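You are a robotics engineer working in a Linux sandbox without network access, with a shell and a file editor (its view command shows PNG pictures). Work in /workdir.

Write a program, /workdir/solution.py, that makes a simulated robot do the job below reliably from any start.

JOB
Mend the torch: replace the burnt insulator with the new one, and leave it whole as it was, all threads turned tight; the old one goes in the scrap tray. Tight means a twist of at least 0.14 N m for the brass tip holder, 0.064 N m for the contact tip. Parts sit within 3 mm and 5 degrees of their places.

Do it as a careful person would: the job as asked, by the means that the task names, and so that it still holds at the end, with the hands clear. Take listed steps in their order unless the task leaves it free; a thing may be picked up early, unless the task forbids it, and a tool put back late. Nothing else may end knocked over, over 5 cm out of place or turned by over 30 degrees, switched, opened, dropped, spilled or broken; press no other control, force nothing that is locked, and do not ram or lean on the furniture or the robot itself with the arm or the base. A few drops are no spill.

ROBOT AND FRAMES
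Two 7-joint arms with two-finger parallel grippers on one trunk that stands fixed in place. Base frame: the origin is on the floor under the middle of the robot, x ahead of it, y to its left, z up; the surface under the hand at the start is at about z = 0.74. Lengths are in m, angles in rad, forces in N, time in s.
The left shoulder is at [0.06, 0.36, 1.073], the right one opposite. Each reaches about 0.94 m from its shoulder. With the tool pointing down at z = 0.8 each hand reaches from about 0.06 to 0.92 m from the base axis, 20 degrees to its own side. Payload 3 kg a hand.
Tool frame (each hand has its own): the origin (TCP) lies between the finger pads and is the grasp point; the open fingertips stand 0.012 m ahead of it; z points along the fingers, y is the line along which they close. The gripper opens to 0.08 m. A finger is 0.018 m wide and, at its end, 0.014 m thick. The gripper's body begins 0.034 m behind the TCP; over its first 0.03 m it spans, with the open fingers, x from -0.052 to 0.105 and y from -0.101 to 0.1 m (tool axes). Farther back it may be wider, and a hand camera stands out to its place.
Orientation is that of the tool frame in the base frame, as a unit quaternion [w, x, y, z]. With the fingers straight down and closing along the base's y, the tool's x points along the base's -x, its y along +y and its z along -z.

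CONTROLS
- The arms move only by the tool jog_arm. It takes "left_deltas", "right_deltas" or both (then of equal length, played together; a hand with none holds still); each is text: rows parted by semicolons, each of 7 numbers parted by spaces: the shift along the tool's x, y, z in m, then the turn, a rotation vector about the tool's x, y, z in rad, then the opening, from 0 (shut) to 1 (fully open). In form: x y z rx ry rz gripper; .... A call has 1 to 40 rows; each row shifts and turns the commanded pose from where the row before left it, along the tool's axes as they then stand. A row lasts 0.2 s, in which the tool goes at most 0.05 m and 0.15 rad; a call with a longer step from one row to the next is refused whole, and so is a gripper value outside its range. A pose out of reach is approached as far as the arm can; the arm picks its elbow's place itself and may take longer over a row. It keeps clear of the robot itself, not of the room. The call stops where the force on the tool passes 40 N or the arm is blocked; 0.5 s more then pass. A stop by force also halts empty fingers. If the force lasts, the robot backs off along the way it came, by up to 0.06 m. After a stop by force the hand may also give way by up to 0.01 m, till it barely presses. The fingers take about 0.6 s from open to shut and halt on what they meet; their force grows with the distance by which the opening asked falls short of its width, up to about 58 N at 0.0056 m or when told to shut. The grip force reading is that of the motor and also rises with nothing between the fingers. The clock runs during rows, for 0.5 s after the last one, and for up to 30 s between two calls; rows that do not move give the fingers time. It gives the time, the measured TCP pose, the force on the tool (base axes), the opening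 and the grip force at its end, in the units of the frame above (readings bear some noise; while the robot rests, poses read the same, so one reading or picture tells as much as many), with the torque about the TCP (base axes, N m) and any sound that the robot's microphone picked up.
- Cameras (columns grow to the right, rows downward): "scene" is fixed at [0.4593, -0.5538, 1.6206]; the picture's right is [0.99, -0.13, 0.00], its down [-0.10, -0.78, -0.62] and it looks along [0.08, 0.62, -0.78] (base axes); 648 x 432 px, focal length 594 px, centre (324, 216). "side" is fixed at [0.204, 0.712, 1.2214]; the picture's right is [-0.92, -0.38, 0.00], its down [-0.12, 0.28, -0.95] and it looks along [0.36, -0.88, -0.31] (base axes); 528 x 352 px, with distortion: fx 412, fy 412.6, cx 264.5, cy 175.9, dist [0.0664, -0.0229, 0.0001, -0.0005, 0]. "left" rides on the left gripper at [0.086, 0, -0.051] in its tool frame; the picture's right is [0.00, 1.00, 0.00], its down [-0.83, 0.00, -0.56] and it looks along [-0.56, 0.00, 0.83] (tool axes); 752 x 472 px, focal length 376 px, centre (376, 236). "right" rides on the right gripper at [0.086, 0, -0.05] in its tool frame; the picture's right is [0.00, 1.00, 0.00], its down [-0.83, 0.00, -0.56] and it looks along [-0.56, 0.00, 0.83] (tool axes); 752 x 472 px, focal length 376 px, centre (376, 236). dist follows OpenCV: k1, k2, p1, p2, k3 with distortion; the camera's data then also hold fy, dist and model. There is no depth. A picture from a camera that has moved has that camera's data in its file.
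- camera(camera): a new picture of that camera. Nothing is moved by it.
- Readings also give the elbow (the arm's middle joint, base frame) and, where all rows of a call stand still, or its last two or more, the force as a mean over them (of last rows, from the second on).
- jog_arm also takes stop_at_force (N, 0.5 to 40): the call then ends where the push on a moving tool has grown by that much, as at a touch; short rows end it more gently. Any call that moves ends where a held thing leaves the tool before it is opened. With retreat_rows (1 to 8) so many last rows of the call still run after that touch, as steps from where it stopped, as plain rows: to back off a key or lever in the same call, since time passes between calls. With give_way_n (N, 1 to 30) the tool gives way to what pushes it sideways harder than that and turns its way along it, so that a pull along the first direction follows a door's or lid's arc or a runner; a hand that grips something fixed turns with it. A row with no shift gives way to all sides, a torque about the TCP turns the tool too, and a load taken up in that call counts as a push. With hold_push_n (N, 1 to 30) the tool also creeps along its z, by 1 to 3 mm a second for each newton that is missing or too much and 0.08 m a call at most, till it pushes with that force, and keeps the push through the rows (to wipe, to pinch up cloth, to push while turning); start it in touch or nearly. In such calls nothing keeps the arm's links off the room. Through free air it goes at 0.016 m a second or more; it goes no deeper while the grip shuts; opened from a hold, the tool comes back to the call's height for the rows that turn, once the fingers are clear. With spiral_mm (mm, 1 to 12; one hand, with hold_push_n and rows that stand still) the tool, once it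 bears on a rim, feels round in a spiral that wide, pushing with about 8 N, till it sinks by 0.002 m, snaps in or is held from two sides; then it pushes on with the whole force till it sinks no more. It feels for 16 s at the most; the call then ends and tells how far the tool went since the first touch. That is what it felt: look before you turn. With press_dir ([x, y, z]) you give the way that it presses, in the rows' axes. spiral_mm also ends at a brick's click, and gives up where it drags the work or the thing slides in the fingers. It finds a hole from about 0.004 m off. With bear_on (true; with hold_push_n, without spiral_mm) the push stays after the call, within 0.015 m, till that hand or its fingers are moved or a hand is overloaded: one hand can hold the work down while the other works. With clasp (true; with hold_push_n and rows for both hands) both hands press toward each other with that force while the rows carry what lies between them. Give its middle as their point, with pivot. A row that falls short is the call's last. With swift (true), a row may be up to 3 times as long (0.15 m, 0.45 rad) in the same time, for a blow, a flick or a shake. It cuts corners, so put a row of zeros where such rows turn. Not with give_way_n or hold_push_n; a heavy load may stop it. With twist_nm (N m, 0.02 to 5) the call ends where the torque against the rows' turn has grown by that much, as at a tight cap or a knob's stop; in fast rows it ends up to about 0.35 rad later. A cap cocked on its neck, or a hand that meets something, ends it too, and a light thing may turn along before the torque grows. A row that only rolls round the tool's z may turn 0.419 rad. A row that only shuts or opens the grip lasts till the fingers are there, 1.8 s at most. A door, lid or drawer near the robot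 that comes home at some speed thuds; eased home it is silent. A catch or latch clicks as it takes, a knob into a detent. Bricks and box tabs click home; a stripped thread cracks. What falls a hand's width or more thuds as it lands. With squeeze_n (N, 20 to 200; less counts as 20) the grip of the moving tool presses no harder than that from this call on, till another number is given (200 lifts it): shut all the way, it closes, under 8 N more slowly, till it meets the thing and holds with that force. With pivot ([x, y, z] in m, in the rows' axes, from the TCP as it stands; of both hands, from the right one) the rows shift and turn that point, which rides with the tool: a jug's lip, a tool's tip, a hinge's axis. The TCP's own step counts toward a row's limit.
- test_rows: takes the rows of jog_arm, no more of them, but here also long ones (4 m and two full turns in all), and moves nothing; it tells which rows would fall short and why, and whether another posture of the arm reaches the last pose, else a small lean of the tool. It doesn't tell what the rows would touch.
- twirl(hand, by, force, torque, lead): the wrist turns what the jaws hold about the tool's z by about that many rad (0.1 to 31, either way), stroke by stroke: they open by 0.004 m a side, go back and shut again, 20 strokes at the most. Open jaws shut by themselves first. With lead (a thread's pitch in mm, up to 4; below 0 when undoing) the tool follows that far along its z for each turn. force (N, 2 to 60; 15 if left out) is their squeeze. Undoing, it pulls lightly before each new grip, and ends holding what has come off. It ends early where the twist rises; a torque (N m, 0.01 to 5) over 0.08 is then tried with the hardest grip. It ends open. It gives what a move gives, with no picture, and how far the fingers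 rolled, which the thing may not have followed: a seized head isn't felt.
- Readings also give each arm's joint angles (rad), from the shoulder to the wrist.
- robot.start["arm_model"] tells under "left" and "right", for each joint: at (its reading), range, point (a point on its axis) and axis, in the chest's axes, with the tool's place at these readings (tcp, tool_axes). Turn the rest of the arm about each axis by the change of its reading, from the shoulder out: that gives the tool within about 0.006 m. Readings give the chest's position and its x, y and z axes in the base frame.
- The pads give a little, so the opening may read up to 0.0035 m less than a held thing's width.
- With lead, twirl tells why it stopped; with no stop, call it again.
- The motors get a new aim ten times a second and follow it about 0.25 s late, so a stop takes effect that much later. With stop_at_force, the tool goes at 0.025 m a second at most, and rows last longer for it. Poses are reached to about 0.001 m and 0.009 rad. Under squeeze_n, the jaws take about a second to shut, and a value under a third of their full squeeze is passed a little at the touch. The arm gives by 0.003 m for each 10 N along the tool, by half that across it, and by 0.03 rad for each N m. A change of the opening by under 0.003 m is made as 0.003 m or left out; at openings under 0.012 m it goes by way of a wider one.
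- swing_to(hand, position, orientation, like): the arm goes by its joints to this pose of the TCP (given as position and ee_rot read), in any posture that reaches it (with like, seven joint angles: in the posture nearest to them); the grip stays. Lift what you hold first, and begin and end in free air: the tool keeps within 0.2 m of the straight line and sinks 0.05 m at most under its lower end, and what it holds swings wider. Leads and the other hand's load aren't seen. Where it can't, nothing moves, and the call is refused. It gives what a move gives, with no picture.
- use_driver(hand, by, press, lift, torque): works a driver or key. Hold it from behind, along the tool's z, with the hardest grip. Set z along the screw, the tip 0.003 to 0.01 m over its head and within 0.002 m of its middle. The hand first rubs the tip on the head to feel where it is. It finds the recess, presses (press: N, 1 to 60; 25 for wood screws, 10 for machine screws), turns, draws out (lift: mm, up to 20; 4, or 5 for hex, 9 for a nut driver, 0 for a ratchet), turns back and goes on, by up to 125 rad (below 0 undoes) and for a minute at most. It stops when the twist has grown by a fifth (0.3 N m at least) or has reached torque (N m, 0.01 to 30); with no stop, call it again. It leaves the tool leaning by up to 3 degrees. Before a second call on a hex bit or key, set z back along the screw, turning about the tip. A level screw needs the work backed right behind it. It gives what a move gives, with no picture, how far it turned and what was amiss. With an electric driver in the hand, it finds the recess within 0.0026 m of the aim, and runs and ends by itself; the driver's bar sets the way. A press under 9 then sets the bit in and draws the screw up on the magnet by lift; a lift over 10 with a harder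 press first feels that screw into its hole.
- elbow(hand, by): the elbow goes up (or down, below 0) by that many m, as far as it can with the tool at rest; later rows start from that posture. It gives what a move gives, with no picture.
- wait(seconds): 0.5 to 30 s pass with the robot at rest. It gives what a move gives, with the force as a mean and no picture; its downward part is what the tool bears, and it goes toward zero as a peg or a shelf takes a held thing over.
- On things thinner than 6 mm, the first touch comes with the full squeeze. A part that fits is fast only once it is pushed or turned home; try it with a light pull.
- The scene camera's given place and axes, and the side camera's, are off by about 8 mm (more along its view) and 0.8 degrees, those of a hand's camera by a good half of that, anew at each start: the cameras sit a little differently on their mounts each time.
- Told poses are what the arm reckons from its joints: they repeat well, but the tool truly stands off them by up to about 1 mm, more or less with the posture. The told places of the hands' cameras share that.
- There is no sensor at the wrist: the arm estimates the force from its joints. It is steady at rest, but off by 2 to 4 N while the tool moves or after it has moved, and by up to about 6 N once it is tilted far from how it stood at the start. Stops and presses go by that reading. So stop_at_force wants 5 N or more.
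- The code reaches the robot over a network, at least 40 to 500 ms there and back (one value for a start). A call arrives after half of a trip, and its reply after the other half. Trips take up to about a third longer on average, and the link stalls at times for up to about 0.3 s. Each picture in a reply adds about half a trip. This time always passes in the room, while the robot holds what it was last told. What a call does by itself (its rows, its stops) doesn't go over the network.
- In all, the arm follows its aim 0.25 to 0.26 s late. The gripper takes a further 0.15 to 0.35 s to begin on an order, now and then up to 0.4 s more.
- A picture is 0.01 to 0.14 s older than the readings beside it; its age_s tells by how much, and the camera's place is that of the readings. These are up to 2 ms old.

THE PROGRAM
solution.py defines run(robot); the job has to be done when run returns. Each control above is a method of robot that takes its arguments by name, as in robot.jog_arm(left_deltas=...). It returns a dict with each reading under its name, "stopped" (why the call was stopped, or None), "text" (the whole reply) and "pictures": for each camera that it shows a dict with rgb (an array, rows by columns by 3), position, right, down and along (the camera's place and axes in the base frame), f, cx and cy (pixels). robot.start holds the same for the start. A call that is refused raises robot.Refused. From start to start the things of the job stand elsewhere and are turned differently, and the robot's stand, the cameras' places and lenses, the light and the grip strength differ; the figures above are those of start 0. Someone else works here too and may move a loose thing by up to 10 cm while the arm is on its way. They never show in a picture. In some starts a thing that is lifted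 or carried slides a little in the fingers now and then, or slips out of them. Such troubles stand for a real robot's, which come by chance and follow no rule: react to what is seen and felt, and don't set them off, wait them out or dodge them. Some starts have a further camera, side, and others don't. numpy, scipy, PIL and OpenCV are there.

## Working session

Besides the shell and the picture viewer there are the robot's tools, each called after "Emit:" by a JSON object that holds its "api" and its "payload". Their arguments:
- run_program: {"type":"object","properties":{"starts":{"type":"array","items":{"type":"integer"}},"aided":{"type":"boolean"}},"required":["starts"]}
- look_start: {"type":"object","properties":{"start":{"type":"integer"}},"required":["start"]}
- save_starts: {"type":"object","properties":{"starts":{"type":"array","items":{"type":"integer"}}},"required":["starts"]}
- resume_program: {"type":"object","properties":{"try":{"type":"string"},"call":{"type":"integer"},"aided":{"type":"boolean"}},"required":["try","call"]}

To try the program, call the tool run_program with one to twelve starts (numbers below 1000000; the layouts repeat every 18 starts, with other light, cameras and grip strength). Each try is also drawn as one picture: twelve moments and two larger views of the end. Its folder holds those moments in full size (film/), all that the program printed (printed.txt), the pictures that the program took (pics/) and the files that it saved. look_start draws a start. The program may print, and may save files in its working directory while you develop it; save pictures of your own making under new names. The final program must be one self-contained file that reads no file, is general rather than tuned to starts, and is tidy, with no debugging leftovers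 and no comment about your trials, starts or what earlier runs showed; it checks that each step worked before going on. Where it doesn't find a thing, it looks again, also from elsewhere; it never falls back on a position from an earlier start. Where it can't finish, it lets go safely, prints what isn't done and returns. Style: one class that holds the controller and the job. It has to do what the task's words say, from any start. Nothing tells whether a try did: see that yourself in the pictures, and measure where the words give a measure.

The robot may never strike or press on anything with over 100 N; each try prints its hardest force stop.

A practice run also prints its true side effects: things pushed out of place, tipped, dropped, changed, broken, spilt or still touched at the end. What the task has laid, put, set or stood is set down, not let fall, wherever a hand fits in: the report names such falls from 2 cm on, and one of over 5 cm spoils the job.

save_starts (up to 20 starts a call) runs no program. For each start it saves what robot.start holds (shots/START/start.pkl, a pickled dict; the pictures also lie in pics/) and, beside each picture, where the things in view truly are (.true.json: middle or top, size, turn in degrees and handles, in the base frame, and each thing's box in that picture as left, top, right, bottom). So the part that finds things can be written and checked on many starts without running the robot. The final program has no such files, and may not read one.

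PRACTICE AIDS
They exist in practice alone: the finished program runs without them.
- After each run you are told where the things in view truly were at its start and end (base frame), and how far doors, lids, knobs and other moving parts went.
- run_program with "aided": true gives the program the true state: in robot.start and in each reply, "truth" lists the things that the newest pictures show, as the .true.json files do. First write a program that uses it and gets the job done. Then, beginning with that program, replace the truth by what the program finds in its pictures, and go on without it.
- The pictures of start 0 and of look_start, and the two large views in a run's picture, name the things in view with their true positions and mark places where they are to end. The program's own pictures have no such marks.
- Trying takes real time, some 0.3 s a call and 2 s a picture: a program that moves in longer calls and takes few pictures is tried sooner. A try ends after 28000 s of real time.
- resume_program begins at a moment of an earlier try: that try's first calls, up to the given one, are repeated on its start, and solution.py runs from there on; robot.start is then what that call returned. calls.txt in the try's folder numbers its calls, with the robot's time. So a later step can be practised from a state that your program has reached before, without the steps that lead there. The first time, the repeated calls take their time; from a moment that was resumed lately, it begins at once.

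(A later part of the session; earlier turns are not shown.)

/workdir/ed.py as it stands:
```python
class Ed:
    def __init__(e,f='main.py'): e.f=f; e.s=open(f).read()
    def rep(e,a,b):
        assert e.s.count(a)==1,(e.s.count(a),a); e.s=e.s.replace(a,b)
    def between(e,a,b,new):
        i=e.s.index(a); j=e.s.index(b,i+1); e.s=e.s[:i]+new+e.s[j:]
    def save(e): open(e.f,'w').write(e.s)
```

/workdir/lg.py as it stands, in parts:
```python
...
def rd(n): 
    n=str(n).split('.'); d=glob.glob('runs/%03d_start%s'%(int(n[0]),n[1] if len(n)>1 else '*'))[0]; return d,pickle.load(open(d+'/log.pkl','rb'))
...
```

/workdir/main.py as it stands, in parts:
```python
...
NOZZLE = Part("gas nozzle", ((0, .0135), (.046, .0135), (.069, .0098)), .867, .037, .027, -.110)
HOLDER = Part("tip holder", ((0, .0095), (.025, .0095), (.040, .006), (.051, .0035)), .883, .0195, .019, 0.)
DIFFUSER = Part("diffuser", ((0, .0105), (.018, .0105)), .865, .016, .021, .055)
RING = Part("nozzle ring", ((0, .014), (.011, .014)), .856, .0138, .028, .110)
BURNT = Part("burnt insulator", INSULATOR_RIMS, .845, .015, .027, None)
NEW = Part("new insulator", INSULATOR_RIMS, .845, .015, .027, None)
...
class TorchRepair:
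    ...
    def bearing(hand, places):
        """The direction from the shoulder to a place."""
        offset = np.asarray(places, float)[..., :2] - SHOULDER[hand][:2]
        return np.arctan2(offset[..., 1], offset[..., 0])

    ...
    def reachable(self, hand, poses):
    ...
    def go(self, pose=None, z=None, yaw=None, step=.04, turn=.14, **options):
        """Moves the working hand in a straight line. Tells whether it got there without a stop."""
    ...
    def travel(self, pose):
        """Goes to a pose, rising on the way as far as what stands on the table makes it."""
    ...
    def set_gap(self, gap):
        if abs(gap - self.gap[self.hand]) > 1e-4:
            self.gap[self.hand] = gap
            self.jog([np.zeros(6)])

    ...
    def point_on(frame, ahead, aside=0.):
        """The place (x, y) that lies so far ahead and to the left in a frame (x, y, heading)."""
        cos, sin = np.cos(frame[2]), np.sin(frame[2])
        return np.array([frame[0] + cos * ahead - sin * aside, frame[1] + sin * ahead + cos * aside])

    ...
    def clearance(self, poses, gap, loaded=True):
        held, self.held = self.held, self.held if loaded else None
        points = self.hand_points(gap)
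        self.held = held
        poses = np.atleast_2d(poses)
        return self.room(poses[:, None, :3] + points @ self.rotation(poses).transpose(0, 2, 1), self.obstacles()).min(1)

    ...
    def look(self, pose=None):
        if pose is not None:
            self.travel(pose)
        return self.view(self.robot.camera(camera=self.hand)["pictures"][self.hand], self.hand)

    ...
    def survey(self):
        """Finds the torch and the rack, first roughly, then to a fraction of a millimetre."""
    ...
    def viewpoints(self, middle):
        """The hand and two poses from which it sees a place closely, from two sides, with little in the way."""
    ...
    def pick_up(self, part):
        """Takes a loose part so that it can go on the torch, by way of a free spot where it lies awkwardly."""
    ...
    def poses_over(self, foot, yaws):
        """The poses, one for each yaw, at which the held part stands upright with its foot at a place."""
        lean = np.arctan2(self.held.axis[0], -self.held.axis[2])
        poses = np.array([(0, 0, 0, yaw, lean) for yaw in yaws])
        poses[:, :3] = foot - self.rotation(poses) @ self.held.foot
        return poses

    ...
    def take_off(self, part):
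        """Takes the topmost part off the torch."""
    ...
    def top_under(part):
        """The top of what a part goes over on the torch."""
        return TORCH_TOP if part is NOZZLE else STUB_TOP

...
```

```bash
cd /workdir && for s in "1 66 68" "3 225 228" "7 263 266" "14 264 267" "15 214 217"; do set -- $s; echo == $1; python3 lg.py 17.$1 $2 $3; done; ls runs/017_start7/film; cat montage.py; python3 - <<'E'
from PIL import Image
import glob
print(Image.open('runs/017_start7/film.png').size)
for f in sorted(glob.glob('runs/017_start7/film/*')): print(f, Image.open(f).size)
E
```

```text
== 1
66 jog_ set_down/travel/go                       t114 r p[589.1 -99.9 981.4] y-2.52 F[ 1.3  0.1 -1.4] g17.7/44 |brass [ 589 -100  975] y-11 t0 d[-0.2  0.  -0.6] 
67 swin set_down/travel                          t115 r p[589.1 -99.9 981.2] y-2.52 F[ 1.1  0.1 -1.1] g17.7/44 |brass [ 589 -100  974] y-11 t0 d[-0.2  0.   0.2] 
68 jog_ set_down/travel/go                       t118 r p[ 589.  -218.3  981.5] y2.16 F[1.3 0.6 1. ] g0.0/34 |brass [ 604 -183  761] y14 t117 d[-21.  -31.1 213.6] STOP heard: thud
== 3
225 came _run_code/fetch                         |brass [ 641 -369  785] y-175 t1 
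226 jog_ put_on/travel/go                        t388 r p[ 639.9 -369.5  986.4] y0.80 F[ 2.8  0.6 -2.9] g17.5/56 |brass [ 640 -369  980] y-175 t1 d[-0.6  0.3 -0.5] 
227 swin put_on/travel                           t390 r p[ 640.  -369.4  986.6] y0.80 F[ 2.   0.6 -2.5] g17.5/56 |brass [ 640 -369  980] y-175 t1 d[-0.4  0.3 -0.3] 
228 jog_ put_on/travel/go                        t391 r p[ 640.2 -340.2  986.4] y1.19 F[ 1.6 -0.4 -0.8] g0.0/43 |brass [ 606 -327  750] y-13 t99 d[ -0.5  37.2 229.4] STOP heard: thud
== 7
263 jog_ fetch/take/shut                         t448 r p[ 591.5 -478.3  787.5] y0.60 F[ 0.   0.4 -0.6] g26.5/47 
264 jog_ fetch/go                                t449 r p[ 591.2 -478.3  809.3] y0.60 F[ 0.5  1.  -1.7] g26.5/47 |gas n [ 590 -479  808] y-140 t0 d[0.4 0.1 0.5] 
265 came _run_code/fetch                         |gas n [ 590 -479  808] y-140 t0 
266 jog_ put_on/travel/go                        t451 r p[ 591.2 -478.4 1004.4] y0.60 F[ 0.3  0.6 -1.6] g0.0/36 |gas n [ 708 -527  797] y-110 t116 d[ -70.  -105.7  206.8] STOP heard: thud
== 14
264 jog_ fetch/take/shut                         t445 r p[ 691.1 -528.9  787.5] y0.50 F[-0.1  0.6  2.7] g26.6/54 
265 jog_ fetch/go                                t447 r p[ 691.4 -529.4  809. ] y0.50 F[1.2 0.1 0.4] g26.6/54 |gas n [ 690 -530  808] y-139 t0 d[-0.1  0.1  0. ] 
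266 came _run_code/fetch                         |gas n [ 690 -530  808] y-139 t0 
267 jog_ put_on/travel/go                        t449 r p[ 691.1 -529.  1004.3] y0.50 F[1.1 1.  0.9] g0.0/38 |gas n [ 738 -578  800] y-133 t80 d[-19.  -65.3 203.4] STOP heard: thud
== 15
214 came _run_code/fetch                         |brass [ 589 -371  784] y-176 t0 
215 jog_ put_on/travel/go                        t351 r p[ 589.1 -369.7  986. ] y0.80 F[ 0.   0.8 -0.2] g17.7/46 |brass [ 589 -370  979] y-176 t0 d[ 0.1 -0.1  0. ] 
216 swin put_on/travel                           t352 r p[ 589.3 -369.8  986.7] y0.80 F[ 0.4  0.7 -0.1] g17.7/46 |brass [ 589 -370  980] y-176 t0 d[ 0.2  0.1 -0.3] 
217 jog_ put_on/travel/go                        t355 r p[ 590.2 -243.2  986.6] y2.46 F[0.5 1.  0.5] g0.0/36 |brass [ 590 -259  771] y-90 t0 d[  9.5  12.  208.6] STOP heard: thud
00_0s.png
01_25s.png
02_54s.png
03_71s.png
04_97s.png
05_124s.png
06_158s.png
07_197s.png
08_251s.png
09_296s.png
10_372s.png
11_451s.png
import sys
from PIL import Image, ImageDraw
def montage(files,out,cols=3,scale=1.0,labels=None):
    ims=[Image.open(f).convert('RGB') if isinstance(f,str) else f for f in files]
    ims=[i.resize((int(i.width*scale),int(i.height*scale)),Image.LANCZOS) for i in ims]
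    w=max(i.width for i in ims);h=max(i.height for i in ims)
    rows=(len(ims)+cols-1)//cols
    M=Image.new('RGB',(w*cols,h*rows))
    for k,i in enumerate(ims):
        M.paste(i,((k%cols)*w,(k//cols)*h))
        ImageDraw.Draw(M).text(((k%cols)*w+3,(k//cols)*h+3),str(labels[k] if labels else (files[k] if isinstance(files[k],str) else k))[-40:],fill=(255,255,0))
    M.save(out)
if __name__=='__main__':
    montage(sys.argv[4:],sys.argv[1],int(sys.argv[2]),float(sys.argv[3]))
(1280, 1000)
runs/017_start7/film/00_0s.png (640, 400)
runs/017_start7/film/01_25s.png (640, 400)
runs/017_start7/film/02_54s.png (640, 400)
runs/017_start7/film/03_71s.png (640, 400)
runs/017_start7/film/04_97s.png (640, 400)
runs/017_start7/film/05_124s.png (640, 400)
runs/017_start7/film/06_158s.png (640, 400)
runs/017_start7/film/07_197s.png (640, 400)
runs/017_start7/film/08_251s.png (640, 400)
runs/017_start7/film/09_296s.png (640, 400)
runs/017_start7/film/10_372s.png (640, 400)
runs/017_start7/film/11_451s.png (640, 400)
```

View /workdir/runs/017_start7/film.png

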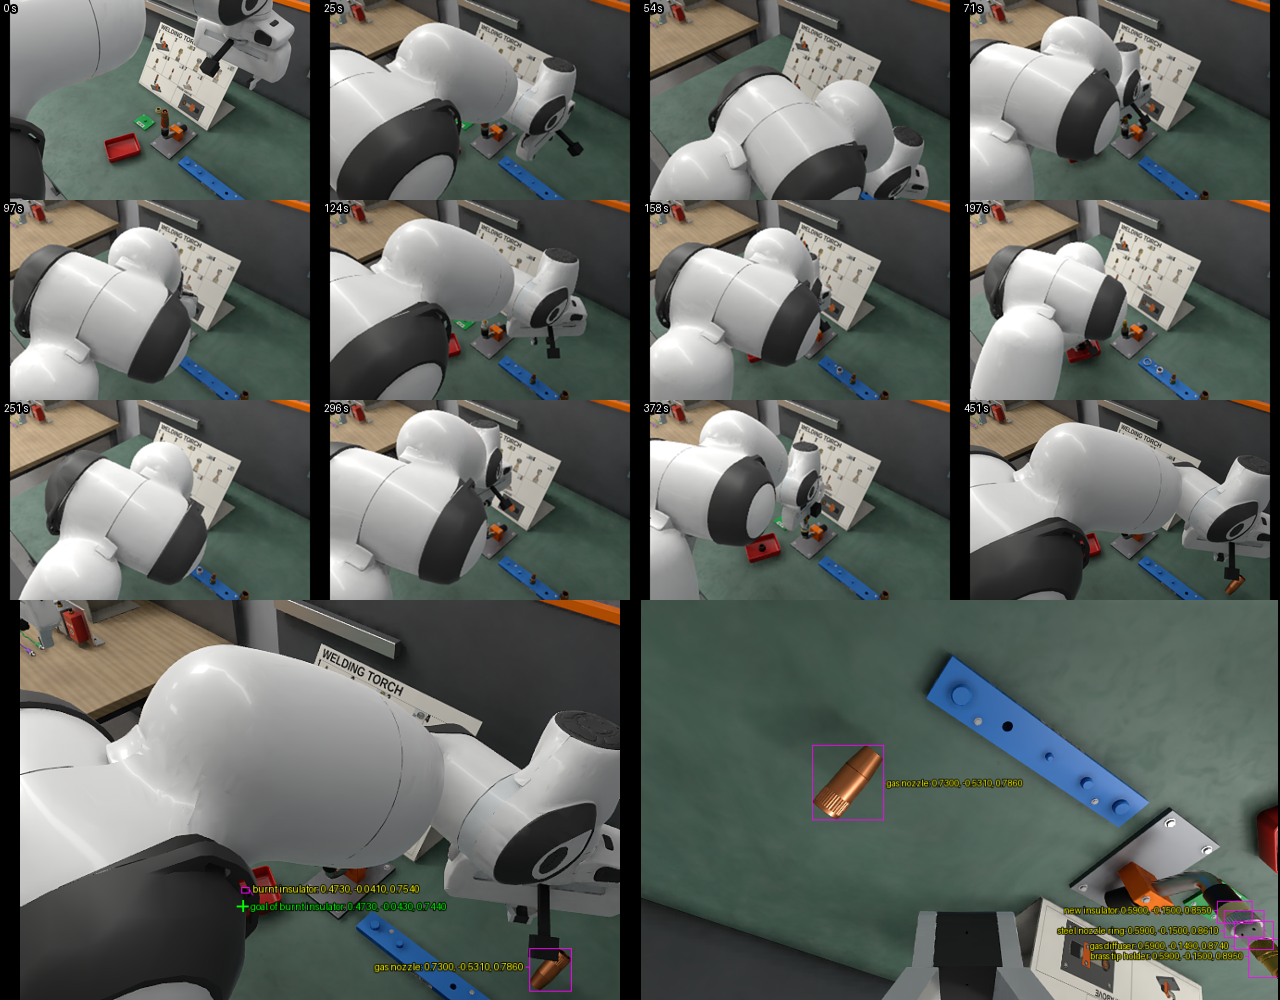

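```bash
cd /workdir && python3 - <<'E'
import lg,pprint
d,L=lg.rd('17.1')
pprint.pprint(L[-1]['out']['truth'])
E
python3 lg.py 17.2 214 262 brass tip; cat shots/4/pics/*right.true.json | head -60
```

```text
[{'centre': [0.527, -0.018, 0.75],
  'foot_top_z': [0.74, 0.76],
  'name': 'new insulator',
  'size': [0.027, 0.027, 0.02],
  'tilt': 0,
  'yaw': -104.0},
 {'centre': [0.59, -0.1, 0.861],
  'foot_top_z': [0.856, 0.867],
  'name': 'steel nozzle ring',
  'size': [0.028, 0.028, 0.011],
  'tilt': 0,
  'yaw': -90.0},
 {'centre': [0.59, -0.1, 0.874],
  'foot_top_z': [0.865, 0.883],
  'name': 'gas diffuser',
  'size': [0.021, 0.021, 0.018],
  'tilt': 0,
  'yaw': -90.0},
 {'centre': [0.604, -0.183, 0.761],
  'foot_top_z': [0.744, 0.778],
  'name': 'brass tip holder',
  'size': [0.019, 0.019, 0.025],
  'tilt': 117,
  'yaw': 14.0},
 {'centre': [0.613, -0.165, 0.751],
  'foot_top_z': [0.736, 0.766],
  'name': 'contact tip',
  'size': [0.012, 0.012, 0.034],
  'tilt': 117,
  'yaw': 14.0},
 {'centre': [0.59, -0.43, 0.786],
  'foot_top_z': [0.752, 0.821],
  'name': 'gas nozzle',
  'size': [0.027, 0.027, 0.069],
  'tilt': 0,
  'yaw': -145.0},
 {'centre': [0.59, -0.1, 0.855],
  'foot_top_z': [0.845, 0.865],
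  'name': 'burnt insulator',
  'size': [0.027, 0.027, 0.02],
  'tilt': 0,
  'yaw': -90.0},
 {'name': 'torch scrap',
  'size': [0.114, 0.084],
  'top': [0.526, 0.153, 0.744],
  'yaw': -80.0},
 {'centre': [0.843, -0.052, 0.873],
  'foot_top_z': [0.74, 1.005],
  'name': 'leaflet',
  'size': [0.42, 0.193, 0.265],
  'tilt': 0,
  'yaw': -71.0},
 {'centre': [0.526, 0.153, 0.755],
  'foot_top_z': [0.74, 0.77],
  'name': 'scrap tray',
  'size': [0.12, 0.09, 0.03],
  'tilt': 0,
  'yaw': -80.0}]
214 jog_ put_on/travel/go                        t332 r p[ 740.2 -149.9  986.9] y-2.69 F[-0.8  0.4 -0.5] g17.6/42 |brass [ 740 -150  980] y-11 t0 d[-0.4 -0.   0.3] |conta [ 740 -150 1002] y-11 t0 
215 jog_ put_on/travel/go                        t333 r p[ 739.1 -149.7  970.9] y-2.68 F[-0.3 -0.2 -0.2] g17.6/42 |brass [ 739 -150  964] y-11 t0 d[-0.4  0.2  0.3] |conta [ 739 -150  986] y-11 t0 
216 jog_ put_on/go                               t335 r p[ 739.4 -149.6  915.9] y-2.68 F[-0.6 -0.3 -1.1] g17.6/42 |brass [ 739 -150  909] y-11 t0 d[-0.7  0.2  0.3] |conta [ 739 -150  931] y-11 t0 
217 came _run_code/put_on                        |brass [ 739 -150  909] y-11 t0 |conta [ 739 -150  930] y-11 t0 
218 jog_ put_on/lower/go                         t338 r p[ 740.4 -149.8  906.9] y-2.68 F[-1.3  0.9  0.3] g17.6/42 |brass [ 740 -150  900] y-11 t0 d[-0.6 -0.   0.3] |conta [ 740 -150  922] y-11 t0 STOP
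219 jog_ put_on/lower/go                         t338 r p[ 740.4 -149.8  906.9] y-2.68 F[0.7 3.  1.3] g17.6/42 |brass [ 740 -150  900] y-11 t0 d[-0.6 -0.   0.3] |conta [ 740 -150  922] y-11 t0 
220 jog_ put_on/lower/go                         t339 r p[ 740.4 -149.8  906.9] y-2.68 F[0.  2.5 3.3] g17.6/42 |brass [ 740 -150  900] y-11 t0 d[-0.6 -0.   0.3] |conta [ 740 -150  922] y-11 t0 
221 jog_ put_on/lower/go                         t340 r p[ 740.4 -149.8  906.9] y-2.68 F[-0.6  2.   5.2] g17.6/42 |brass [ 740 -150  900] y-11 t0 d[-0.6 -0.   0.3] |conta [ 740 -150  921] y-11 t0 
222 jog_ put_on/lower/go                         t341 r p[ 740.4 -149.8  906.9] y-2.68 F[-1.3  1.6  7. ] g17.6/42 |brass [ 740 -150  900] y-11 t0 d[-0.6 -0.   0.3] |conta [ 740 -150  921] y-11 t0 
223 jog_ put_on/lower/go                         t342 r p[ 740.4 -149.8  906.9] y-2.68 F[-1.8  1.4  9.1] g17.6/42 |brass [ 740 -150  900] y-11 t0 d[-0.6 -0.   0.3] |conta [ 740 -150  921] y-11 t0 
224 jog_ put_on/lower/go                         t342 r p[ 740.4 -149.8  906.9] y-2.68 F[-2.3  1.  10.8] g17.6/42 |brass [ 740 -150  900] y-11 t0 d[-0.6 -0.   0.3] |conta [ 740 -150  921] y-11 t0 
225 jog_ put_on/lower/go                         t343 r p[ 740.3 -149.8  906.9] y-2.68 F[-3.1  0.6 12.5] g17.6/42 |brass [ 740 -150  900] y-11 t0 d[-0.5  0.   0.3] |conta [ 740 -150  921] y-11 t0 
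226 jog_ put_on/screw_on/go                      t347 r p[ 740.3 -149.6  905.5] y-1.44 F[-4.1  0.2 11.4] g17.6/42 |brass [ 740 -150  899] y60 t0 d[-0.5 -0.4 -0.1] |conta [ 740 -150  920] y60 t0 
227 jog_ put_on/screw_on/stroke/set_gap          t349 r p[ 740.3 -149.7  905.4] y-1.44 F[-1.6 -0.5 -0.1] g28.4/0 |brass [ 740 -150  899] y60 t0 |conta [ 740 -150  920] y60 t0 
228 jog_ put_on/screw_on/stroke/go               t352 r p[ 740.3 -149.8  904.1] y-2.68 F[-1.7  0.4 10.4] g28.4/0 |brass [ 740 -150  900] y-25 t0 |conta [ 740 -150  921] y-25 t0 
229 jog_ put_on/screw_on/stroke/shut             t354 r p[ 740.3 -150.   904.1] y-2.68 F[ 0.  -1.4 10. ] g18.4/20 |brass [ 740 -150  900] y-25 t0 |conta [ 740 -150  921] y-25 t0 
230 jog_ put_on/screw_on/stroke/go               t357 r p[ 740.2 -149.6  903. ] y-1.44 F[-2.8  0.6 10. ] g18.4/20 |brass [ 740 -150  899] y46 t0 |conta [ 740 -150  920] y46 t0 
231 jog_ put_on/screw_on/stroke/set_gap          t359 r p[ 740.2 -149.6  903.1] y-1.44 F[-1.3 -0.3 -0.2] g28.4/0 |brass [ 740 -150  899] y46 t0 |conta [ 740 -150  920] y46 t0 
232 jog_ put_on/screw_on/stroke/go               t362 r p[ 740.5 -149.6  904.2] y-2.68 F[-0.4  0.3 11.1] g28.4/0 |brass [ 740 -150  900] y-28 t0 |conta [ 740 -150  921] y-28 t0 
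233 jog_ put_on/screw_on/stroke/shut             t363 r p[ 740.5 -149.6  904.2] y-2.68 F[-0.9  0.2 10.5] g18.4/19 |brass [ 740 -150  900] y-28 t0 |conta [ 740 -150  921] y-28 t0 
234 jog_ put_on/screw_on/stroke/go               t367 r p[ 740.2 -149.1  902.8] y-1.45 F[-1.7  0.6 11.6] g18.4/18 |brass [ 740 -150  899] y42 t0 |conta [ 740 -150  920] y42 t0 
235 jog_ put_on/screw_on/stroke/set_gap          t368 r p[ 740.2 -149.1  903. ] y-1.45 F[-0.2  0.4  1. ] g28.4/0 |brass [ 740 -150  899] y42 t0 |conta [ 740 -150  920] y42 t0 
236 jog_ put_on/screw_on/stroke/go               t371 r p[ 740.8 -149.6  904. ] y-2.68 F[-1.1  0.6 12.8] g28.4/0 |brass [ 740 -150  900] y-30 t0 |conta [ 740 -150  921] y-30 t0 
237 jog_ put_on/screw_on/stroke/shut             t373 r p[ 740.8 -149.5  904.1] y-2.68 F[-1.4  0.  12.8] g18.4/19 |brass [ 740 -150  900] y-30 t0 |conta [ 740 -150  921] y-30 t0 
238 jog_ put_on/screw_on/stroke/go               t376 r p[ 739.9 -149.3  902.9] y-1.45 F[-2.2  0.9 11. ] g18.4/19 |brass [ 740 -150  899] y41 t0 |conta [ 740 -150  920] y41 t0 
239 jog_ put_on/screw_on/stroke/set_gap          t378 r p[ 739.8 -149.3  903.1] y-1.45 F[-0.3  0.8 -0.6] g28.4/0 |brass [ 740 -150  899] y41 t0 |conta [ 740 -150  920] y41 t0 
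240 jog_ put_on/screw_on/stroke/go               t381 r p[ 740.8 -149.3  904.1] y-2.68 F[-3.7 -0.7 13.1] g28.4/0 |brass [ 740 -150  900] y-33 t0 |conta [ 740 -150  921] y-33 t0 
241 jog_ put_on/screw_on/stroke/shut             t383 r p[ 740.7 -149.2  904.2] y-2.68 F[-1.2 -0.2 12. ] g18.4/19 |brass [ 740 -150  900] y-33 t0 |conta [ 740 -150  921] y-33 t0 
242 jog_ put_on/screw_on/stroke/go               t386 r p[ 739.8 -149.1  902.8] y-1.45 F[-4.7 -0.6 12.7] g18.4/19 |brass [ 740 -150  899] y37 t0 |conta [ 740 -150  920] y37 t0 
243 jog_ put_on/screw_on/shut                    t387 r p[ 739.8 -149.1  902.8] y-1.45 F[-3.3  0.2 11.7] g18.0/42 |brass [ 740 -150  899] y37 t0 |conta [ 740 -150  920] y37 t0 
244 jog_ put_on/screw_on/is_fast/go              t388 r p[ 739.8 -149.1  902.8] y-1.45 F[-0.7  0.9  4.9] g18.0/42 |brass [ 740 -150  899] y37 t0 |conta [ 740 -150  920] y37 t0 
245 jog_ put_on/screw_on/is_fast/go              t389 r p[ 739.8 -149.1  902.8] y-1.45 F[-5.  -0.1 12.8] g18.0/42 |brass [ 740 -150  899] y37 t0 |conta [ 740 -150  920] y37 t0 
246 jog_ put_on/tighten/set_gap                  t391 r p[ 739.9 -149.1  903. ] y-1.45 F[-1.5 -0.2  1.2] g28.0/0 |brass [ 740 -150  899] y37 t0 |conta [ 740 -150  920] y37 t0 
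247 jog_ put_on/tighten/go                       t396 r p[ 740.2 -150.   903.5] y1.40 F[-5.2 -2.8 14.2] g28.0/0 |brass [ 740 -150  899] y-162 t0 |conta [ 740 -150  921] y-162 t0 
248 twir _run_code/put_on                        t403 r p[ 739.4 -149.9  903.5] y-0.10 F[-1.6 -0.8 -0.3] g29.0/0 |brass [ 740 -150  899] y112 t0 |conta [ 740 -150  921] y112 t0 
249 jog_ put_on/tighten/set_gap                  t404 r p[ 739.4 -149.9  903.5] y-0.10 F[-1.7 -0.8 -0.4] g29.0/0 |brass [ 740 -150  899] y112 t0 |conta [ 740 -150  921] y112 t0 
250 jog_ put_on/tighten/go                       t406 r p[ 739.8 -150.2  955.6] y-0.10 F[-0.6  0.9 -0.1] g29.0/0 |brass [ 740 -150  899] y112 t0 |conta [ 740 -150  921] y112 t0 
251 swin put_on/tighten                          t407 r p[ 739.8 -150.3  956.4] y-0.10 F[-1.1  0.9 -0.2] g29.0/0 |brass [ 740 -150  899] y112 t0 |conta [ 740 -150  921] y112 t0 
252 jog_ put_on/tighten/go                       t410 r p[ 740.1 -150.3  903.3] y1.40 F[-0.1  1.1  2.8] g29.0/0 |brass [ 740 -150  899] y112 t0 |conta [ 740 -150  921] y112 t0 
253 jog_ put_on/tighten/shut                     t411 r p[ 740.  -150.5  903.3] y1.40 F[-0.8  0.1  3. ] g17.8/42 |brass [ 740 -150  899] y112 t0 |conta [ 740 -150  921] y112 t0 
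254 jog_ put_on/tighten/go                       t414 r p[ 739.4 -150.   903. ] y0.20 F[-0.6  0.3  4.8] g17.6/42 |brass [ 740 -150  899] y44 t0 |conta [ 740 -150  920] y44 t0 
255 jog_ put_on/tighten/set_gap                  t416 r p[ 739.4 -149.9  903. ] y0.20 F[-0.5  0.3  4.6] g27.6/0 |brass [ 740 -150  899] y44 t0 |conta [ 740 -150  920] y44 t0 
256 jog_ put_on/tighten/go                       t418 r p[ 740.  -150.5  921.8] y1.40 F[-0.3 -0.2  0.6] g27.6/0 |brass [ 740 -150  899] y44 t0 |conta [ 740 -150  920] y44 t0 
257 twir _run_code/put_on                        t425 r p[ 739.4 -149.8  921.6] y-0.10 F[-1.9  1.   1.1] g25.2/0 |brass [ 740 -150  898] y-40 t0 |conta [ 740 -150  920] y-40 t0 
258 jog_ put_on/tighten/set_gap                  t426 r p[ 739.4 -149.8  921.6] y-0.10 F[-1.9  1.1  1. ] g28.2/0 |brass [ 740 -150  898] y-40 t0 |conta [ 740 -150  920] y-40 t0 
259 jog_ put_on/tighten/go                       t428 r p[ 739.2 -149.6  956.5] y-0.10 F[-0.8 -1.4 -0.5] g28.2/0 |brass [ 740 -150  898] y-40 t0 |conta [ 740 -150  920] y-40 t0 
260 swin put_on/tighten                          t429 r p[ 740.1 -150.2  956.3] y-0.10 F[-0.9 -1.  -0.3] g28.2/0 |brass [ 740 -150  898] y-40 t0 |conta [ 740 -150  920] y-40 t0 
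261 jog_ put_on/tighten/go                       t432 r p[ 739.9 -150.5  922.6] y1.40 F[-0.1  0.1  0.2] g28.2/0 |brass [ 740 -150  898] y-40 t0 |conta [ 740 -150  920] y-40 t0 
262 jog_ put_on/tighten/shut                     t433 r p[ 739.9 -150.6  922.5] y1.40 F[1.  0.4 0.3] g15.6/42 |brass [ 740 -150  898] y-38 t0 |conta [ 740 -150  920] y-38 t0 
{"time_s": 0.0, "things": [{"name": "new insulator", "centre": [0.694, -0.171, 0.758], "size": [0.027, 0.027, 0.02], "yaw": -163.0, "tilt": 0, "foot_top_z": [0.748, 0.768], "box": [570, 210, 590, 225]}, {"name": "steel nozzle ring", "centre": [0.59, -0.2, 0.861], "size": [0.028, 0.028, 0.011], "yaw": -90.0, "tilt": 0, "foot_top_z": [0.856, 0.867], "box": [613, 155, 651, 188]}, {"name": "contact tip", "centre": [0.59, -0.2, 0.917], "size": [0.012, 0.012, 0.034], "yaw": -90.0, "tilt": 0, "foot_top_z": [0.9, 0.934], "box": [680, 207, 695, 219]}, {"name": "gas nozzle", "centre": [0.59, -0.2, 0.902], "size": [0.027, 0.027, 0.069], "yaw": -90.0, "tilt": 0, "foot_top_z": [0.867, 0.936], "box": [620, 160, 708, 229]}, {"name": "burnt insulator", "centre": [0.59, -0.2, 0.855], "size": [0.027, 0.027, 0.02], "yaw": -90.0, "tilt": 0, "foot_top_z": [0.845, 0.865], "box": [607, 150, 639, 179]}, {"name": "torch scrap", "top": [0.524, 0.083, 0.744], "size": [0.114, 0.084], "yaw": -100.0}]}
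```

View /workdir/runs/017_start4/film.png

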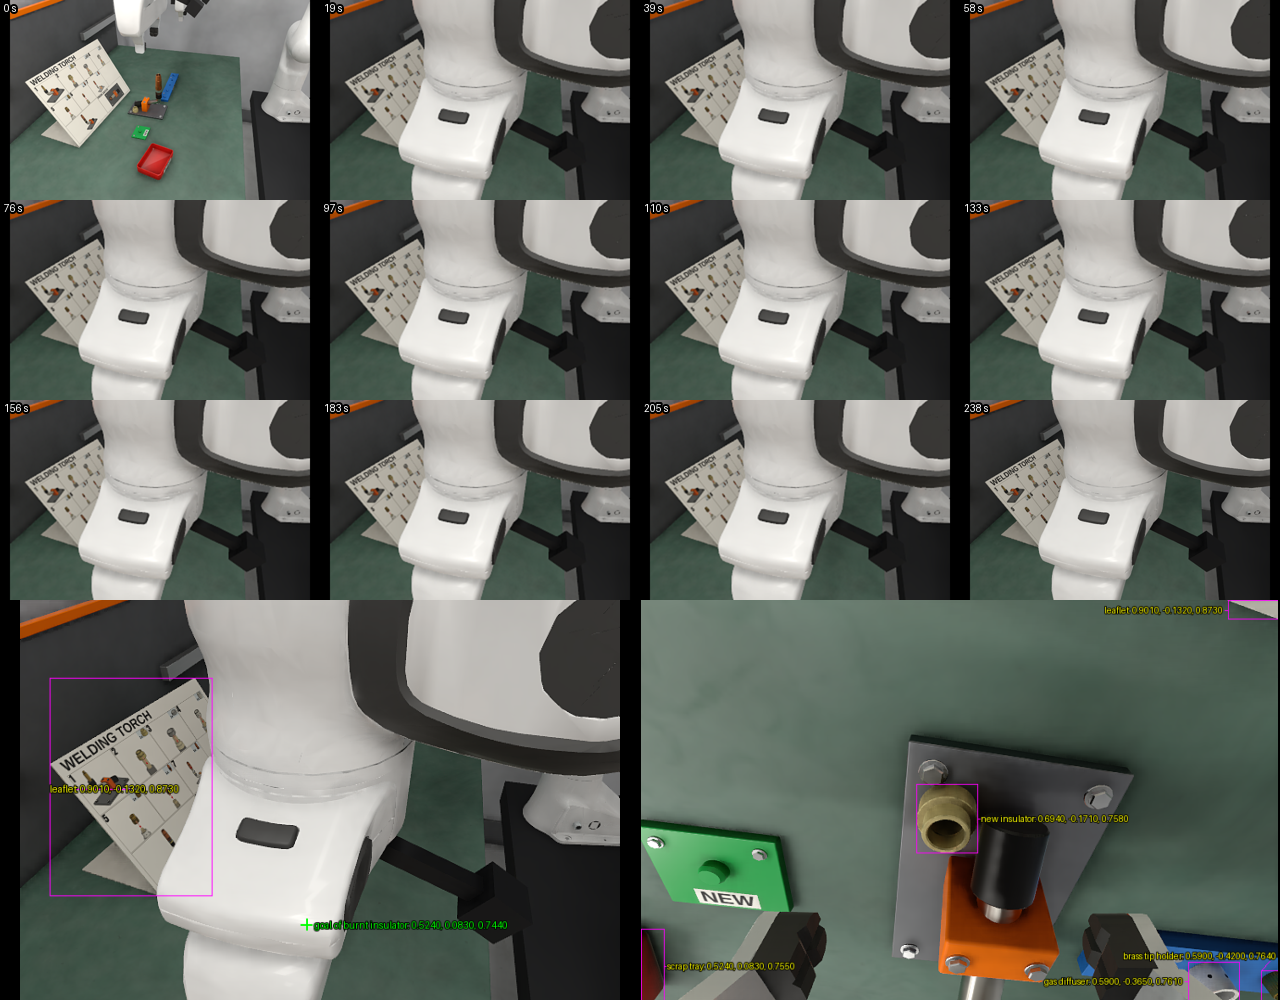

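```bash
cd /workdir && python3 - <<'E'
from ed import Ed
e=Ed()
e.rep(".883, .0195, .019, 0.)",".883, .0225, .019, 0.)")
e.save()
E
cat > exp_drop.py <<'E'

NAMES={'gas nozzle':'gas nozzle','tip holder':'brass tip holder','diffuser':'gas diffuser','nozzle ring':'steel nozzle ring','burnt insulator':'burnt insulator','new insulator':'new insulator'}
def _truth(out,part):
    for t in out.get('truth',[]):
        if t['name']==NAMES[part.name]: return t
def _exp(self):
    self.survey()
    rng=np.random.default_rng(int(abs(self.mount['right'][0])*1e9)%100000)
    OV=[(.45,-.05,1.15,0,0),(.5,-.4,1.15,0,0),(.62,-.2,1.1,2.6,0)]
    for p in OV: self.look(p)
    for part in (NOZZLE,HOLDER,DIFFUSER,RING,BURNT,NEW):
        if part is NEW:
            try: self.pick_up(NEW)
            except RuntimeError as e: print(e); return
        else: self.take_off(part)
        top=self.top_under(part)+.012
        kind=rng.choice(['table','table','plate','low','rack'])
        if kind=='table': foot=np.r_[self.axis+[-.065,rng.uniform(-.05,.02)],top]
        if kind=='plate': foot=np.r_[self.axis+[rng.uniform(-.02,0),-.04],top]
        if kind=='low': foot=np.r_[self.axis+[-.065,rng.uniform(-.2,0)],rng.uniform(.77,.83)]
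        if kind=='rack': foot=np.r_[self.point_on(self.rack,rng.uniform(-.11,.11)),rng.uniform(.775,.80)]
        pose=self.poses_over(foot,[self.aim['right'][3]])[0]
        try: self.travel(pose)
        except RuntimeError as e: print(e)
        self.look()
        self.held=None; self.set_gap(part.width+.012)
        path=[_truth(self.reading,part)]
        for k in (.5,1,2,4):
            self.reading=self.robot.wait(seconds=k); path.append(_truth(self.reading,part))
        print('DROP',part.name,kind,foot.round(3),[(t['centre'],t['tilt']) for t in path if t])
        self.go(z=max(pose[2]+.05,1.0)); self.set_gap(.08)
        for p in OV: self.look(p)
        if not path[-1] or path[-1]['centre'][2]<.7: continue
        c=np.array(path[-1]['centre'])
        self.places[part]=SimpleNamespace(foot=c-[0,0,part.rims[-1][0]/2],axis=np.array([0,0,1.]))
        try:
            hand,poses=self.viewpoints(c)
            if hand=='right':
                for p in poses: self.look(p)
                for p in [np.array([*c[:2],.9,y,0]) for y in (self.bearing('right',c)+2.5,)]:
                    if self.reachable('right',p)[0] and self.clearance(p,.08)[0]>.02: self.look(p)
        except RuntimeError as e: print(e)
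TorchRepair.run=_exp
E
cat main.py dev.py exp_drop.py > solution.py
```

```text
(no output)
```

Emit:
{"api": "run_program", "payload": {"starts": [18,19,20,21,23,24,25,26,28,31,32,34], "aided": true}}

```text
start 18: the program ran to its end; ended at 421 s after 252 calls; force stops 1, the hardest at 79 N; side effects: torch burnt was dropped, not set down; picture: runs/018_start18/film.png
truly, at the start (base frame, m): new insulator middle [0.57, -0.001, 0.75], turned 67.0 degrees; steel nozzle ring middle [0.59, -0.1, 0.861], turned -90.0 degrees; contact tip middle [0.59, -0.1, 0.917], turned -90.0 degrees; gas nozzle middle [0.59, -0.1, 0.902], turned -90.0 degrees; burnt insulator middle [0.59, -0.1, 0.855], turned -90.0 degrees; torch scrap top [0.467, 0.049, 0.744], turned 2.0 degrees; leaflet middle [0.888, -0.007, 0.873], turned -80.0 degrees; scrap tray middle [0.467, 0.049, 0.755], turned 2.0 degrees
truly, at the end (base frame, m): new insulator middle [0.815, -0.606, 0.753], turned -27.0 degrees; steel nozzle ring middle [0.525, -0.146, 0.745], turned -90.0 degrees; gas diffuser middle [0.528, -0.12, 0.749], turned -90.0 degrees; brass tip holder middle [0.573, -0.138, 0.76], turned -13.0 degrees; contact tip middle [0.573, -0.138, 0.782], turned -13.0 degrees; gas nozzle middle [0.586, -0.392, 0.786], turned -79.0 degrees; burnt insulator middle [0.798, -0.242, 0.75], turned -165.0 degrees; torch scrap top [0.467, 0.049, 0.744], turned 2.0 degrees
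6 -0.3197  1.5715  0.5897 -0.0999  0.5901 -0.0997 -0.0017] [547. 403. 107.]
  [32 t=52] ['_exp', 'take_off', 'go'] ['heard: pop'] 
DROP gas nozzle rack [ 0.59  -0.395  0.779] [([0.586, -0.393, 0.787], 0), ([0.586, -0.392, 0.786], 0), ([0.586, -0.392, 0.786], 0), ([0.586, -0.392, 0.786], 0), ([0.586, -0.392, 0.786], 0)]
PULL 0.0040000000000000036 0.10000000000000009
  [91 t=147] ['run', '_exp', 'set_gap'] ['heard: thud'] 
DROP tip holder plate [ 0.573 -0.14   0.904] [([0.573, -0.138, 0.76], 0), ([0.573, -0.138, 0.76], 0), ([0.573, -0.138, 0.76], 0), ([0.573, -0.138, 0.76], 0), ([0.573, -0.138, 0.76], 0)]
  [122 t=201] ['_exp', 'travel', 'go'] [] stopped in row 4 (right hand): the force on the tool passed its limit at 79 N (the reading
the right hand met something on its way
  [124 t=203] ['run', '_exp', 'set_gap'] ['heard: thud'] 
DROP diffuser low [ 0.525 -0.119  0.813] [([0.528, -0.12, 0.749], 0), ([0.528, -0.12, 0.749], 0), ([0.528, -0.12, 0.749], 0), ([0.528, -0.12, 0.749], 0), ([0.528, -0.12, 0.749], 0)]
  [162 t=264] ['run', '_exp', 'set_gap'] ['heard: thud'] 
DROP nozzle ring table [ 0.525 -0.145  0.904] [([0.525, -0.146, 0.746], 0), ([0.525, -0.146, 0.745], 0), ([0.525, -0.146, 0.745], 0), ([0.525, -0.146, 0.745], 0), ([0.525, -0.146, 0.745], 0)]
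  [195 t=319] ['run', '_exp', 'set_gap'] ['heard: thud, thud'] 
DROP burnt insulator plate [ 0.587 -0.14   0.904] [([0.818, -0.209, 0.758], 143), ([0.798, -0.242, 0.75], 180), ([0.798, -0.242, 0.75], 180), ([0.798, -0.242, 0.75], 180), ([0.798, -0.242, 0.75], 180)]
COARSE [ 0.57   -0.0005  0.74  ]
BORE [ 0.5695 -0.0009  0.0078] 64 0.35186044284270357
BORE [ 0.5694 -0.0009  0.0078] 64 0.3508642061476682
LOCATED new insulator [ 0.5694 -0.0009  0.74  ] [0. 0. 1.] 0.0004681849076899419
PLAN namespace(hand='right', pose=array([ 0.5694, -0.0009,  0.755 , -0.3   ,  0.    ]), width=np.float64(0.027), gap=np.float64(0.039), plain=np.True_, merit=np.float64(0.00277712580930407), clearance=np.float64(0.00277712580930407))
  [236 t=390] ['run', '_exp', 'set_gap'] ['heard: thud'] 
DROP new insulator plate [ 0.581 -0.14   0.904] [([0.789, -0.469, 0.757], 52), ([0.771, -0.582, 0.753], 109), ([0.815, -0.606, 0.753], 109), ([0.815, -0.606, 0.753], 109), ([0.815, -0.606, 0.753], 109)]
calls 252 time 421.1 cpu 19.529692209 axis [ 0.5897 -0.0999] torch [ 0.5901 -0.0997 -0.0017] rack [ 0.5896 -0.3197  1.5715] mount {'left': array([0., 0., 0., 0., 0., 0.]), 'right': array([ 0.0023, -0.0018,  0.0075,  0.0003, -0.0012, -0.0003])}

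start 19: the program ran to its end; ended at 492 s after 256 calls; force stops 0; side effects: torch burnt was dropped, not set down; picture: runs/018_start19/film.png
truly, at the start (base frame, m): new insulator middle [0.527, -0.018, 0.75], turned -104.0 degrees; steel nozzle ring middle [0.59, -0.1, 0.861], turned -90.0 degrees; contact tip middle [0.59, -0.1, 0.917], turned -90.0 degrees; gas nozzle middle [0.59, -0.1, 0.902], turned -90.0 degrees; burnt insulator middle [0.59, -0.1, 0.855], turned -90.0 degrees; torch scrap top [0.526, 0.153, 0.744], turned -80.0 degrees; scrap tray middle [0.526, 0.153, 0.755], turned -80.0 degrees
truly, at the end (base frame, m): new insulator middle [0.453, -0.103, 0.75], turned -69.0 degrees; steel nozzle ring middle [0.574, -0.14, 0.753], turned -89.0 degrees; brass tip holder middle [0.525, -0.145, 0.752], turned -10.0 degrees; contact tip middle [0.525, -0.145, 0.774], turned -10.0 degrees; gas nozzle middle [0.397, -0.114, 0.754], turned -91.0 degrees; burnt insulator middle [0.494, -0.094, 0.754], turned 178.0 degrees; torch scrap top [0.526, 0.153, 0.744], turned -80.0 degrees; scrap tray middle [0.526, 0.153, 0.755], turned -80.0 degrees; leaflet middle [0.843, -0.052, 0.873], turned -71.0 degrees
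OUGH [ 0.0016  0.0008  0.0041  0.0001  0.0001  0.0011  0.5916 -0.319   1.5734  0.591  -0.0985  0.591  -0.0985 -0.0349]
FINE [ 0.0021  0.0005  0.0039 -0.0015 -0.0011  0.0013  0.5916 -0.3191  1.5731  0.5906 -0.0987  0.5917 -0.0989  0.0013] [550. 414. 105.]
  [32 t=60] ['_exp', 'take_off', 'go'] ['heard: pop'] 
  [40 t=69] ['run', '_exp', 'set_gap'] ['heard: thud'] 
DROP gas nozzle table [ 0.526 -0.115  0.948] [([0.454, -0.115, 0.777], 155), ([0.397, -0.114, 0.754], 90), ([0.397, -0.114, 0.754], 90), ([0.397, -0.114, 0.754], 90), ([0.397, -0.114, 0.754], 90)]
PULL 0.0036000000000000476 1.7000000000000002
  [93 t=172] ['run', '_exp', 'set_gap'] ['heard: thud'] 
DROP tip holder table [ 0.526 -0.144  0.904] [([0.525, -0.145, 0.752], 0), ([0.525, -0.145, 0.752], 0), ([0.525, -0.145, 0.752], 0), ([0.525, -0.145, 0.752], 0), ([0.525, -0.145, 0.752], 0)]
DROP diffuser rack [ 0.592 -0.415  0.794] [([0.513, -0.36, 0.751], 89), ([0.516, -0.366, 0.75], 90), ([0.516, -0.366, 0.75], 90), ([0.516, -0.366, 0.75], 90), ([0.516, -0.366, 0.75], 90)]
  [161 t=300] ['run', '_exp', 'set_gap'] ['heard: thud'] 
DROP nozzle ring plate [ 0.574 -0.139  0.904] [([0.574, -0.14, 0.753], 0), ([0.574, -0.14, 0.753], 0), ([0.574, -0.14, 0.753], 0), ([0.574, -0.14, 0.753], 0), ([0.574, -0.14, 0.753], 0)]
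  [193 t=359] ['run', '_exp', 'set_gap'] ['heard: thud, thud'] 
DROP burnt insulator table [ 0.526 -0.128  0.904] [([0.527, -0.09, 0.755], 110), ([0.527, -0.095, 0.754], 90), ([0.527, -0.095, 0.754], 90), ([0.527, -0.095, 0.754], 90), ([0.527, -0.095, 0.754], 90)]
COARSE [ 0.5275 -0.0163  0.74  ]
BORE [ 0.5274 -0.0168  0.0079] 64 0.18048793966292054
BORE [ 0.5274 -0.0168  0.0079] 64 0.19121117886897004
LOCATED new insulator [ 0.5274 -0.0168  0.74  ] [0. 0. 1.] 0.0005815228835894206
PLAN namespace(hand='right', pose=array([ 0.5274, -0.0168,  0.755 ,  1.4   ,  0.    ]), width=np.float64(0.027), gap=np.float64(0.039), plain=np.True_, merit=np.float64(0.007), clearance=np.float64(0.017554907751131724))
  [235 t=447] ['run', '_exp', 'set_gap'] ['heard: thud'] 
DROP new insulator table [ 0.526 -0.099  0.904] [([0.458, -0.102, 0.752], 176), ([0.453, -0.103, 0.75], 180), ([0.453, -0.103, 0.75], 180), ([0.453, -0.103, 0.75], 180), ([0.453, -0.103, 0.75], 180)]
calls 256 time 491.6 cpu 20.574777189 axis [ 0.5906 -0.0987] torch [ 0.5917 -0.0989  0.0013] rack [ 0.5916 -0.3191  1.5731] mount {'left': array([0., 0., 0., 0., 0., 0.]), 'right': array([ 0.0021,  0.0005,  0.0039, -0.0015, -0.0011,  0.0013])}

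start 20: the program ran to its end; ended at 477 s after 250 calls; force stops 0; side effects: torch burnt was dropped, not set down; picture: runs/018_start20/film.png
truly, at the start (base frame, m): new insulator middle [0.629, -0.068, 0.75], turned -157.0 degrees; steel nozzle ring middle [0.74, -0.15, 0.861], turned -90.0 degrees; contact tip middle [0.74, -0.15, 0.917], turned -90.0 degrees; gas nozzle middle [0.74, -0.15, 0.902], turned -90.0 degrees; burnt insulator middle [0.74, -0.15, 0.855], turned -90.0 degrees; torch scrap top [0.677, 0.144, 0.744], turned -112.0 degrees; scrap tray middle [0.677, 0.144, 0.755], turned -112.0 degrees
truly, at the end (base frame, m): new insulator middle [0.617, 0.055, 0.75], turned 11.0 degrees; steel nozzle ring middle [0.741, -0.191, 0.762], turned -100.0 degrees; gas diffuser middle [0.674, -0.261, 0.749], turned -90.0 degrees; brass tip holder middle [0.674, -0.176, 0.821], turned -11.0 degrees; contact tip middle [0.674, -0.176, 0.843], turned -11.0 degrees; gas nozzle middle [0.675, -0.173, 0.774], turned -90.0 degrees; burnt insulator middle [0.675, -0.137, 0.75], turned -90.0 degrees; torch scrap top [0.677, 0.144, 0.744], turned -112.0 degrees; scrap tray middle [0.677, 0.144, 0.755], turned -112.0 degrees
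ROUGH [-0.0003  0.0021 -0.0003 -0.0025  0.001  -0.0062  0.7393 -0.3692  1.5715  0.7395 -0.1495  0.7395 -0.1495 -0.0175]
FINE [-0.0005  0.0028 -0.0006 -0.0004  0.0019 -0.0056  0.7393 -0.3692  1.5713  0.7397 -0.1493  0.7397 -0.149  -0.0022] [546. 420. 105.]
  [34 t=62] ['_exp', 'take_off', 'go'] ['heard: pop'] 
  [42 t=71] ['run', '_exp', 'set_gap'] ['heard: thud'] 
DROP gas nozzle table [ 0.675 -0.173  0.948] [([0.675, -0.173, 0.785], 0), ([0.675, -0.173, 0.774], 0), ([0.675, -0.173, 0.774], 0), ([0.675, -0.173, 0.774], 0), ([0.675, -0.173, 0.774], 0)]
PULL 0.0040999999999999925 0.39999999999999997
DROP tip holder low [ 0.675 -0.175  0.804] []
DROP diffuser low [ 0.675 -0.261  0.801] [([0.674, -0.261, 0.749], 0), ([0.674, -0.261, 0.749], 0), ([0.674, -0.261, 0.749], 0), ([0.674, -0.261, 0.749], 0), ([0.674, -0.261, 0.749], 0)]
  [156 t=288] ['run', '_exp', 'set_gap'] ['heard: thud'] 
DROP nozzle ring plate [ 0.736 -0.189  0.904] [([0.741, -0.191, 0.762], 88), ([0.741, -0.191, 0.762], 90), ([0.741, -0.191, 0.762], 90), ([0.741, -0.191, 0.762], 90), ([0.741, -0.191, 0.762], 90)]
  [188 t=344] ['run', '_exp', 'set_gap'] ['heard: thud'] 
DROP burnt insulator table [ 0.675 -0.136  0.904] [([0.675, -0.137, 0.75], 0), ([0.675, -0.137, 0.75], 0), ([0.675, -0.137, 0.75], 0), ([0.675, -0.137, 0.75], 0), ([0.675, -0.137, 0.75], 0)]
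COARSE [ 0.629  -0.0677  0.74  ]
BORE [ 0.6284 -0.0683  0.0078] 64 0.2002879372660184
BORE [ 0.6284 -0.0682  0.0079] 64 0.20077147063252773
LOCATED new insulator [ 0.6284 -0.0682  0.74  ] [0. 0. 1.] 0.0005316563582398619
PLAN namespace(hand='right', pose=array([ 0.6284, -0.0682,  0.755 ,  1.4   ,  0.    ]), width=np.float64(0.027), gap=np.float64(0.039), plain=np.True_, merit=np.float64(0.007), clearance=np.float64(0.018000000000000016))
DROP new insulator table [ 0.675 -0.146  0.904] [([0.619, 0.027, 0.754], 17), ([0.617, 0.055, 0.75], 0), ([0.617, 0.055, 0.75], 0), ([0.617, 0.055, 0.75], 0), ([0.617, 0.055, 0.75], 0)]
calls 250 time 476.3 cpu 18.202597709 axis [ 0.7397 -0.1493] torch [ 0.7397 -0.149  -0.0022] rack [ 0.7393 -0.3692  1.5713] mount {'left': array([0., 0., 0., 0., 0., 0.]), 'right': array([-0.0005,  0.0028, -0.0006, -0.0004,  0.0019, -0.0056])}

start 21: the program ran to its end; ended at 463 s after 272 calls; force stops 0; side effects: torch burnt was dropped, not set down; picture: runs/018_start21/film.png
truly, at the start (base frame, m): new insulator middle [0.677, -0.225, 0.75], turned -141.0 degrees; steel nozzle ring middle [0.64, -0.15, 0.861], turned -90.0 degrees; contact tip middle [0.64, -0.15, 0.917], turned -90.0 degrees; gas nozzle middle [0.64, -0.15, 0.902], turned -90.0 degrees; burnt insulator middle [0.64, -0.15, 0.855], turned -90.0 degrees; torch scrap top [0.661, 0.133, 0.744], turned 159.0 degrees; scrap tray middle [0.661, 0.133, 0.755], turned 159.0 degrees
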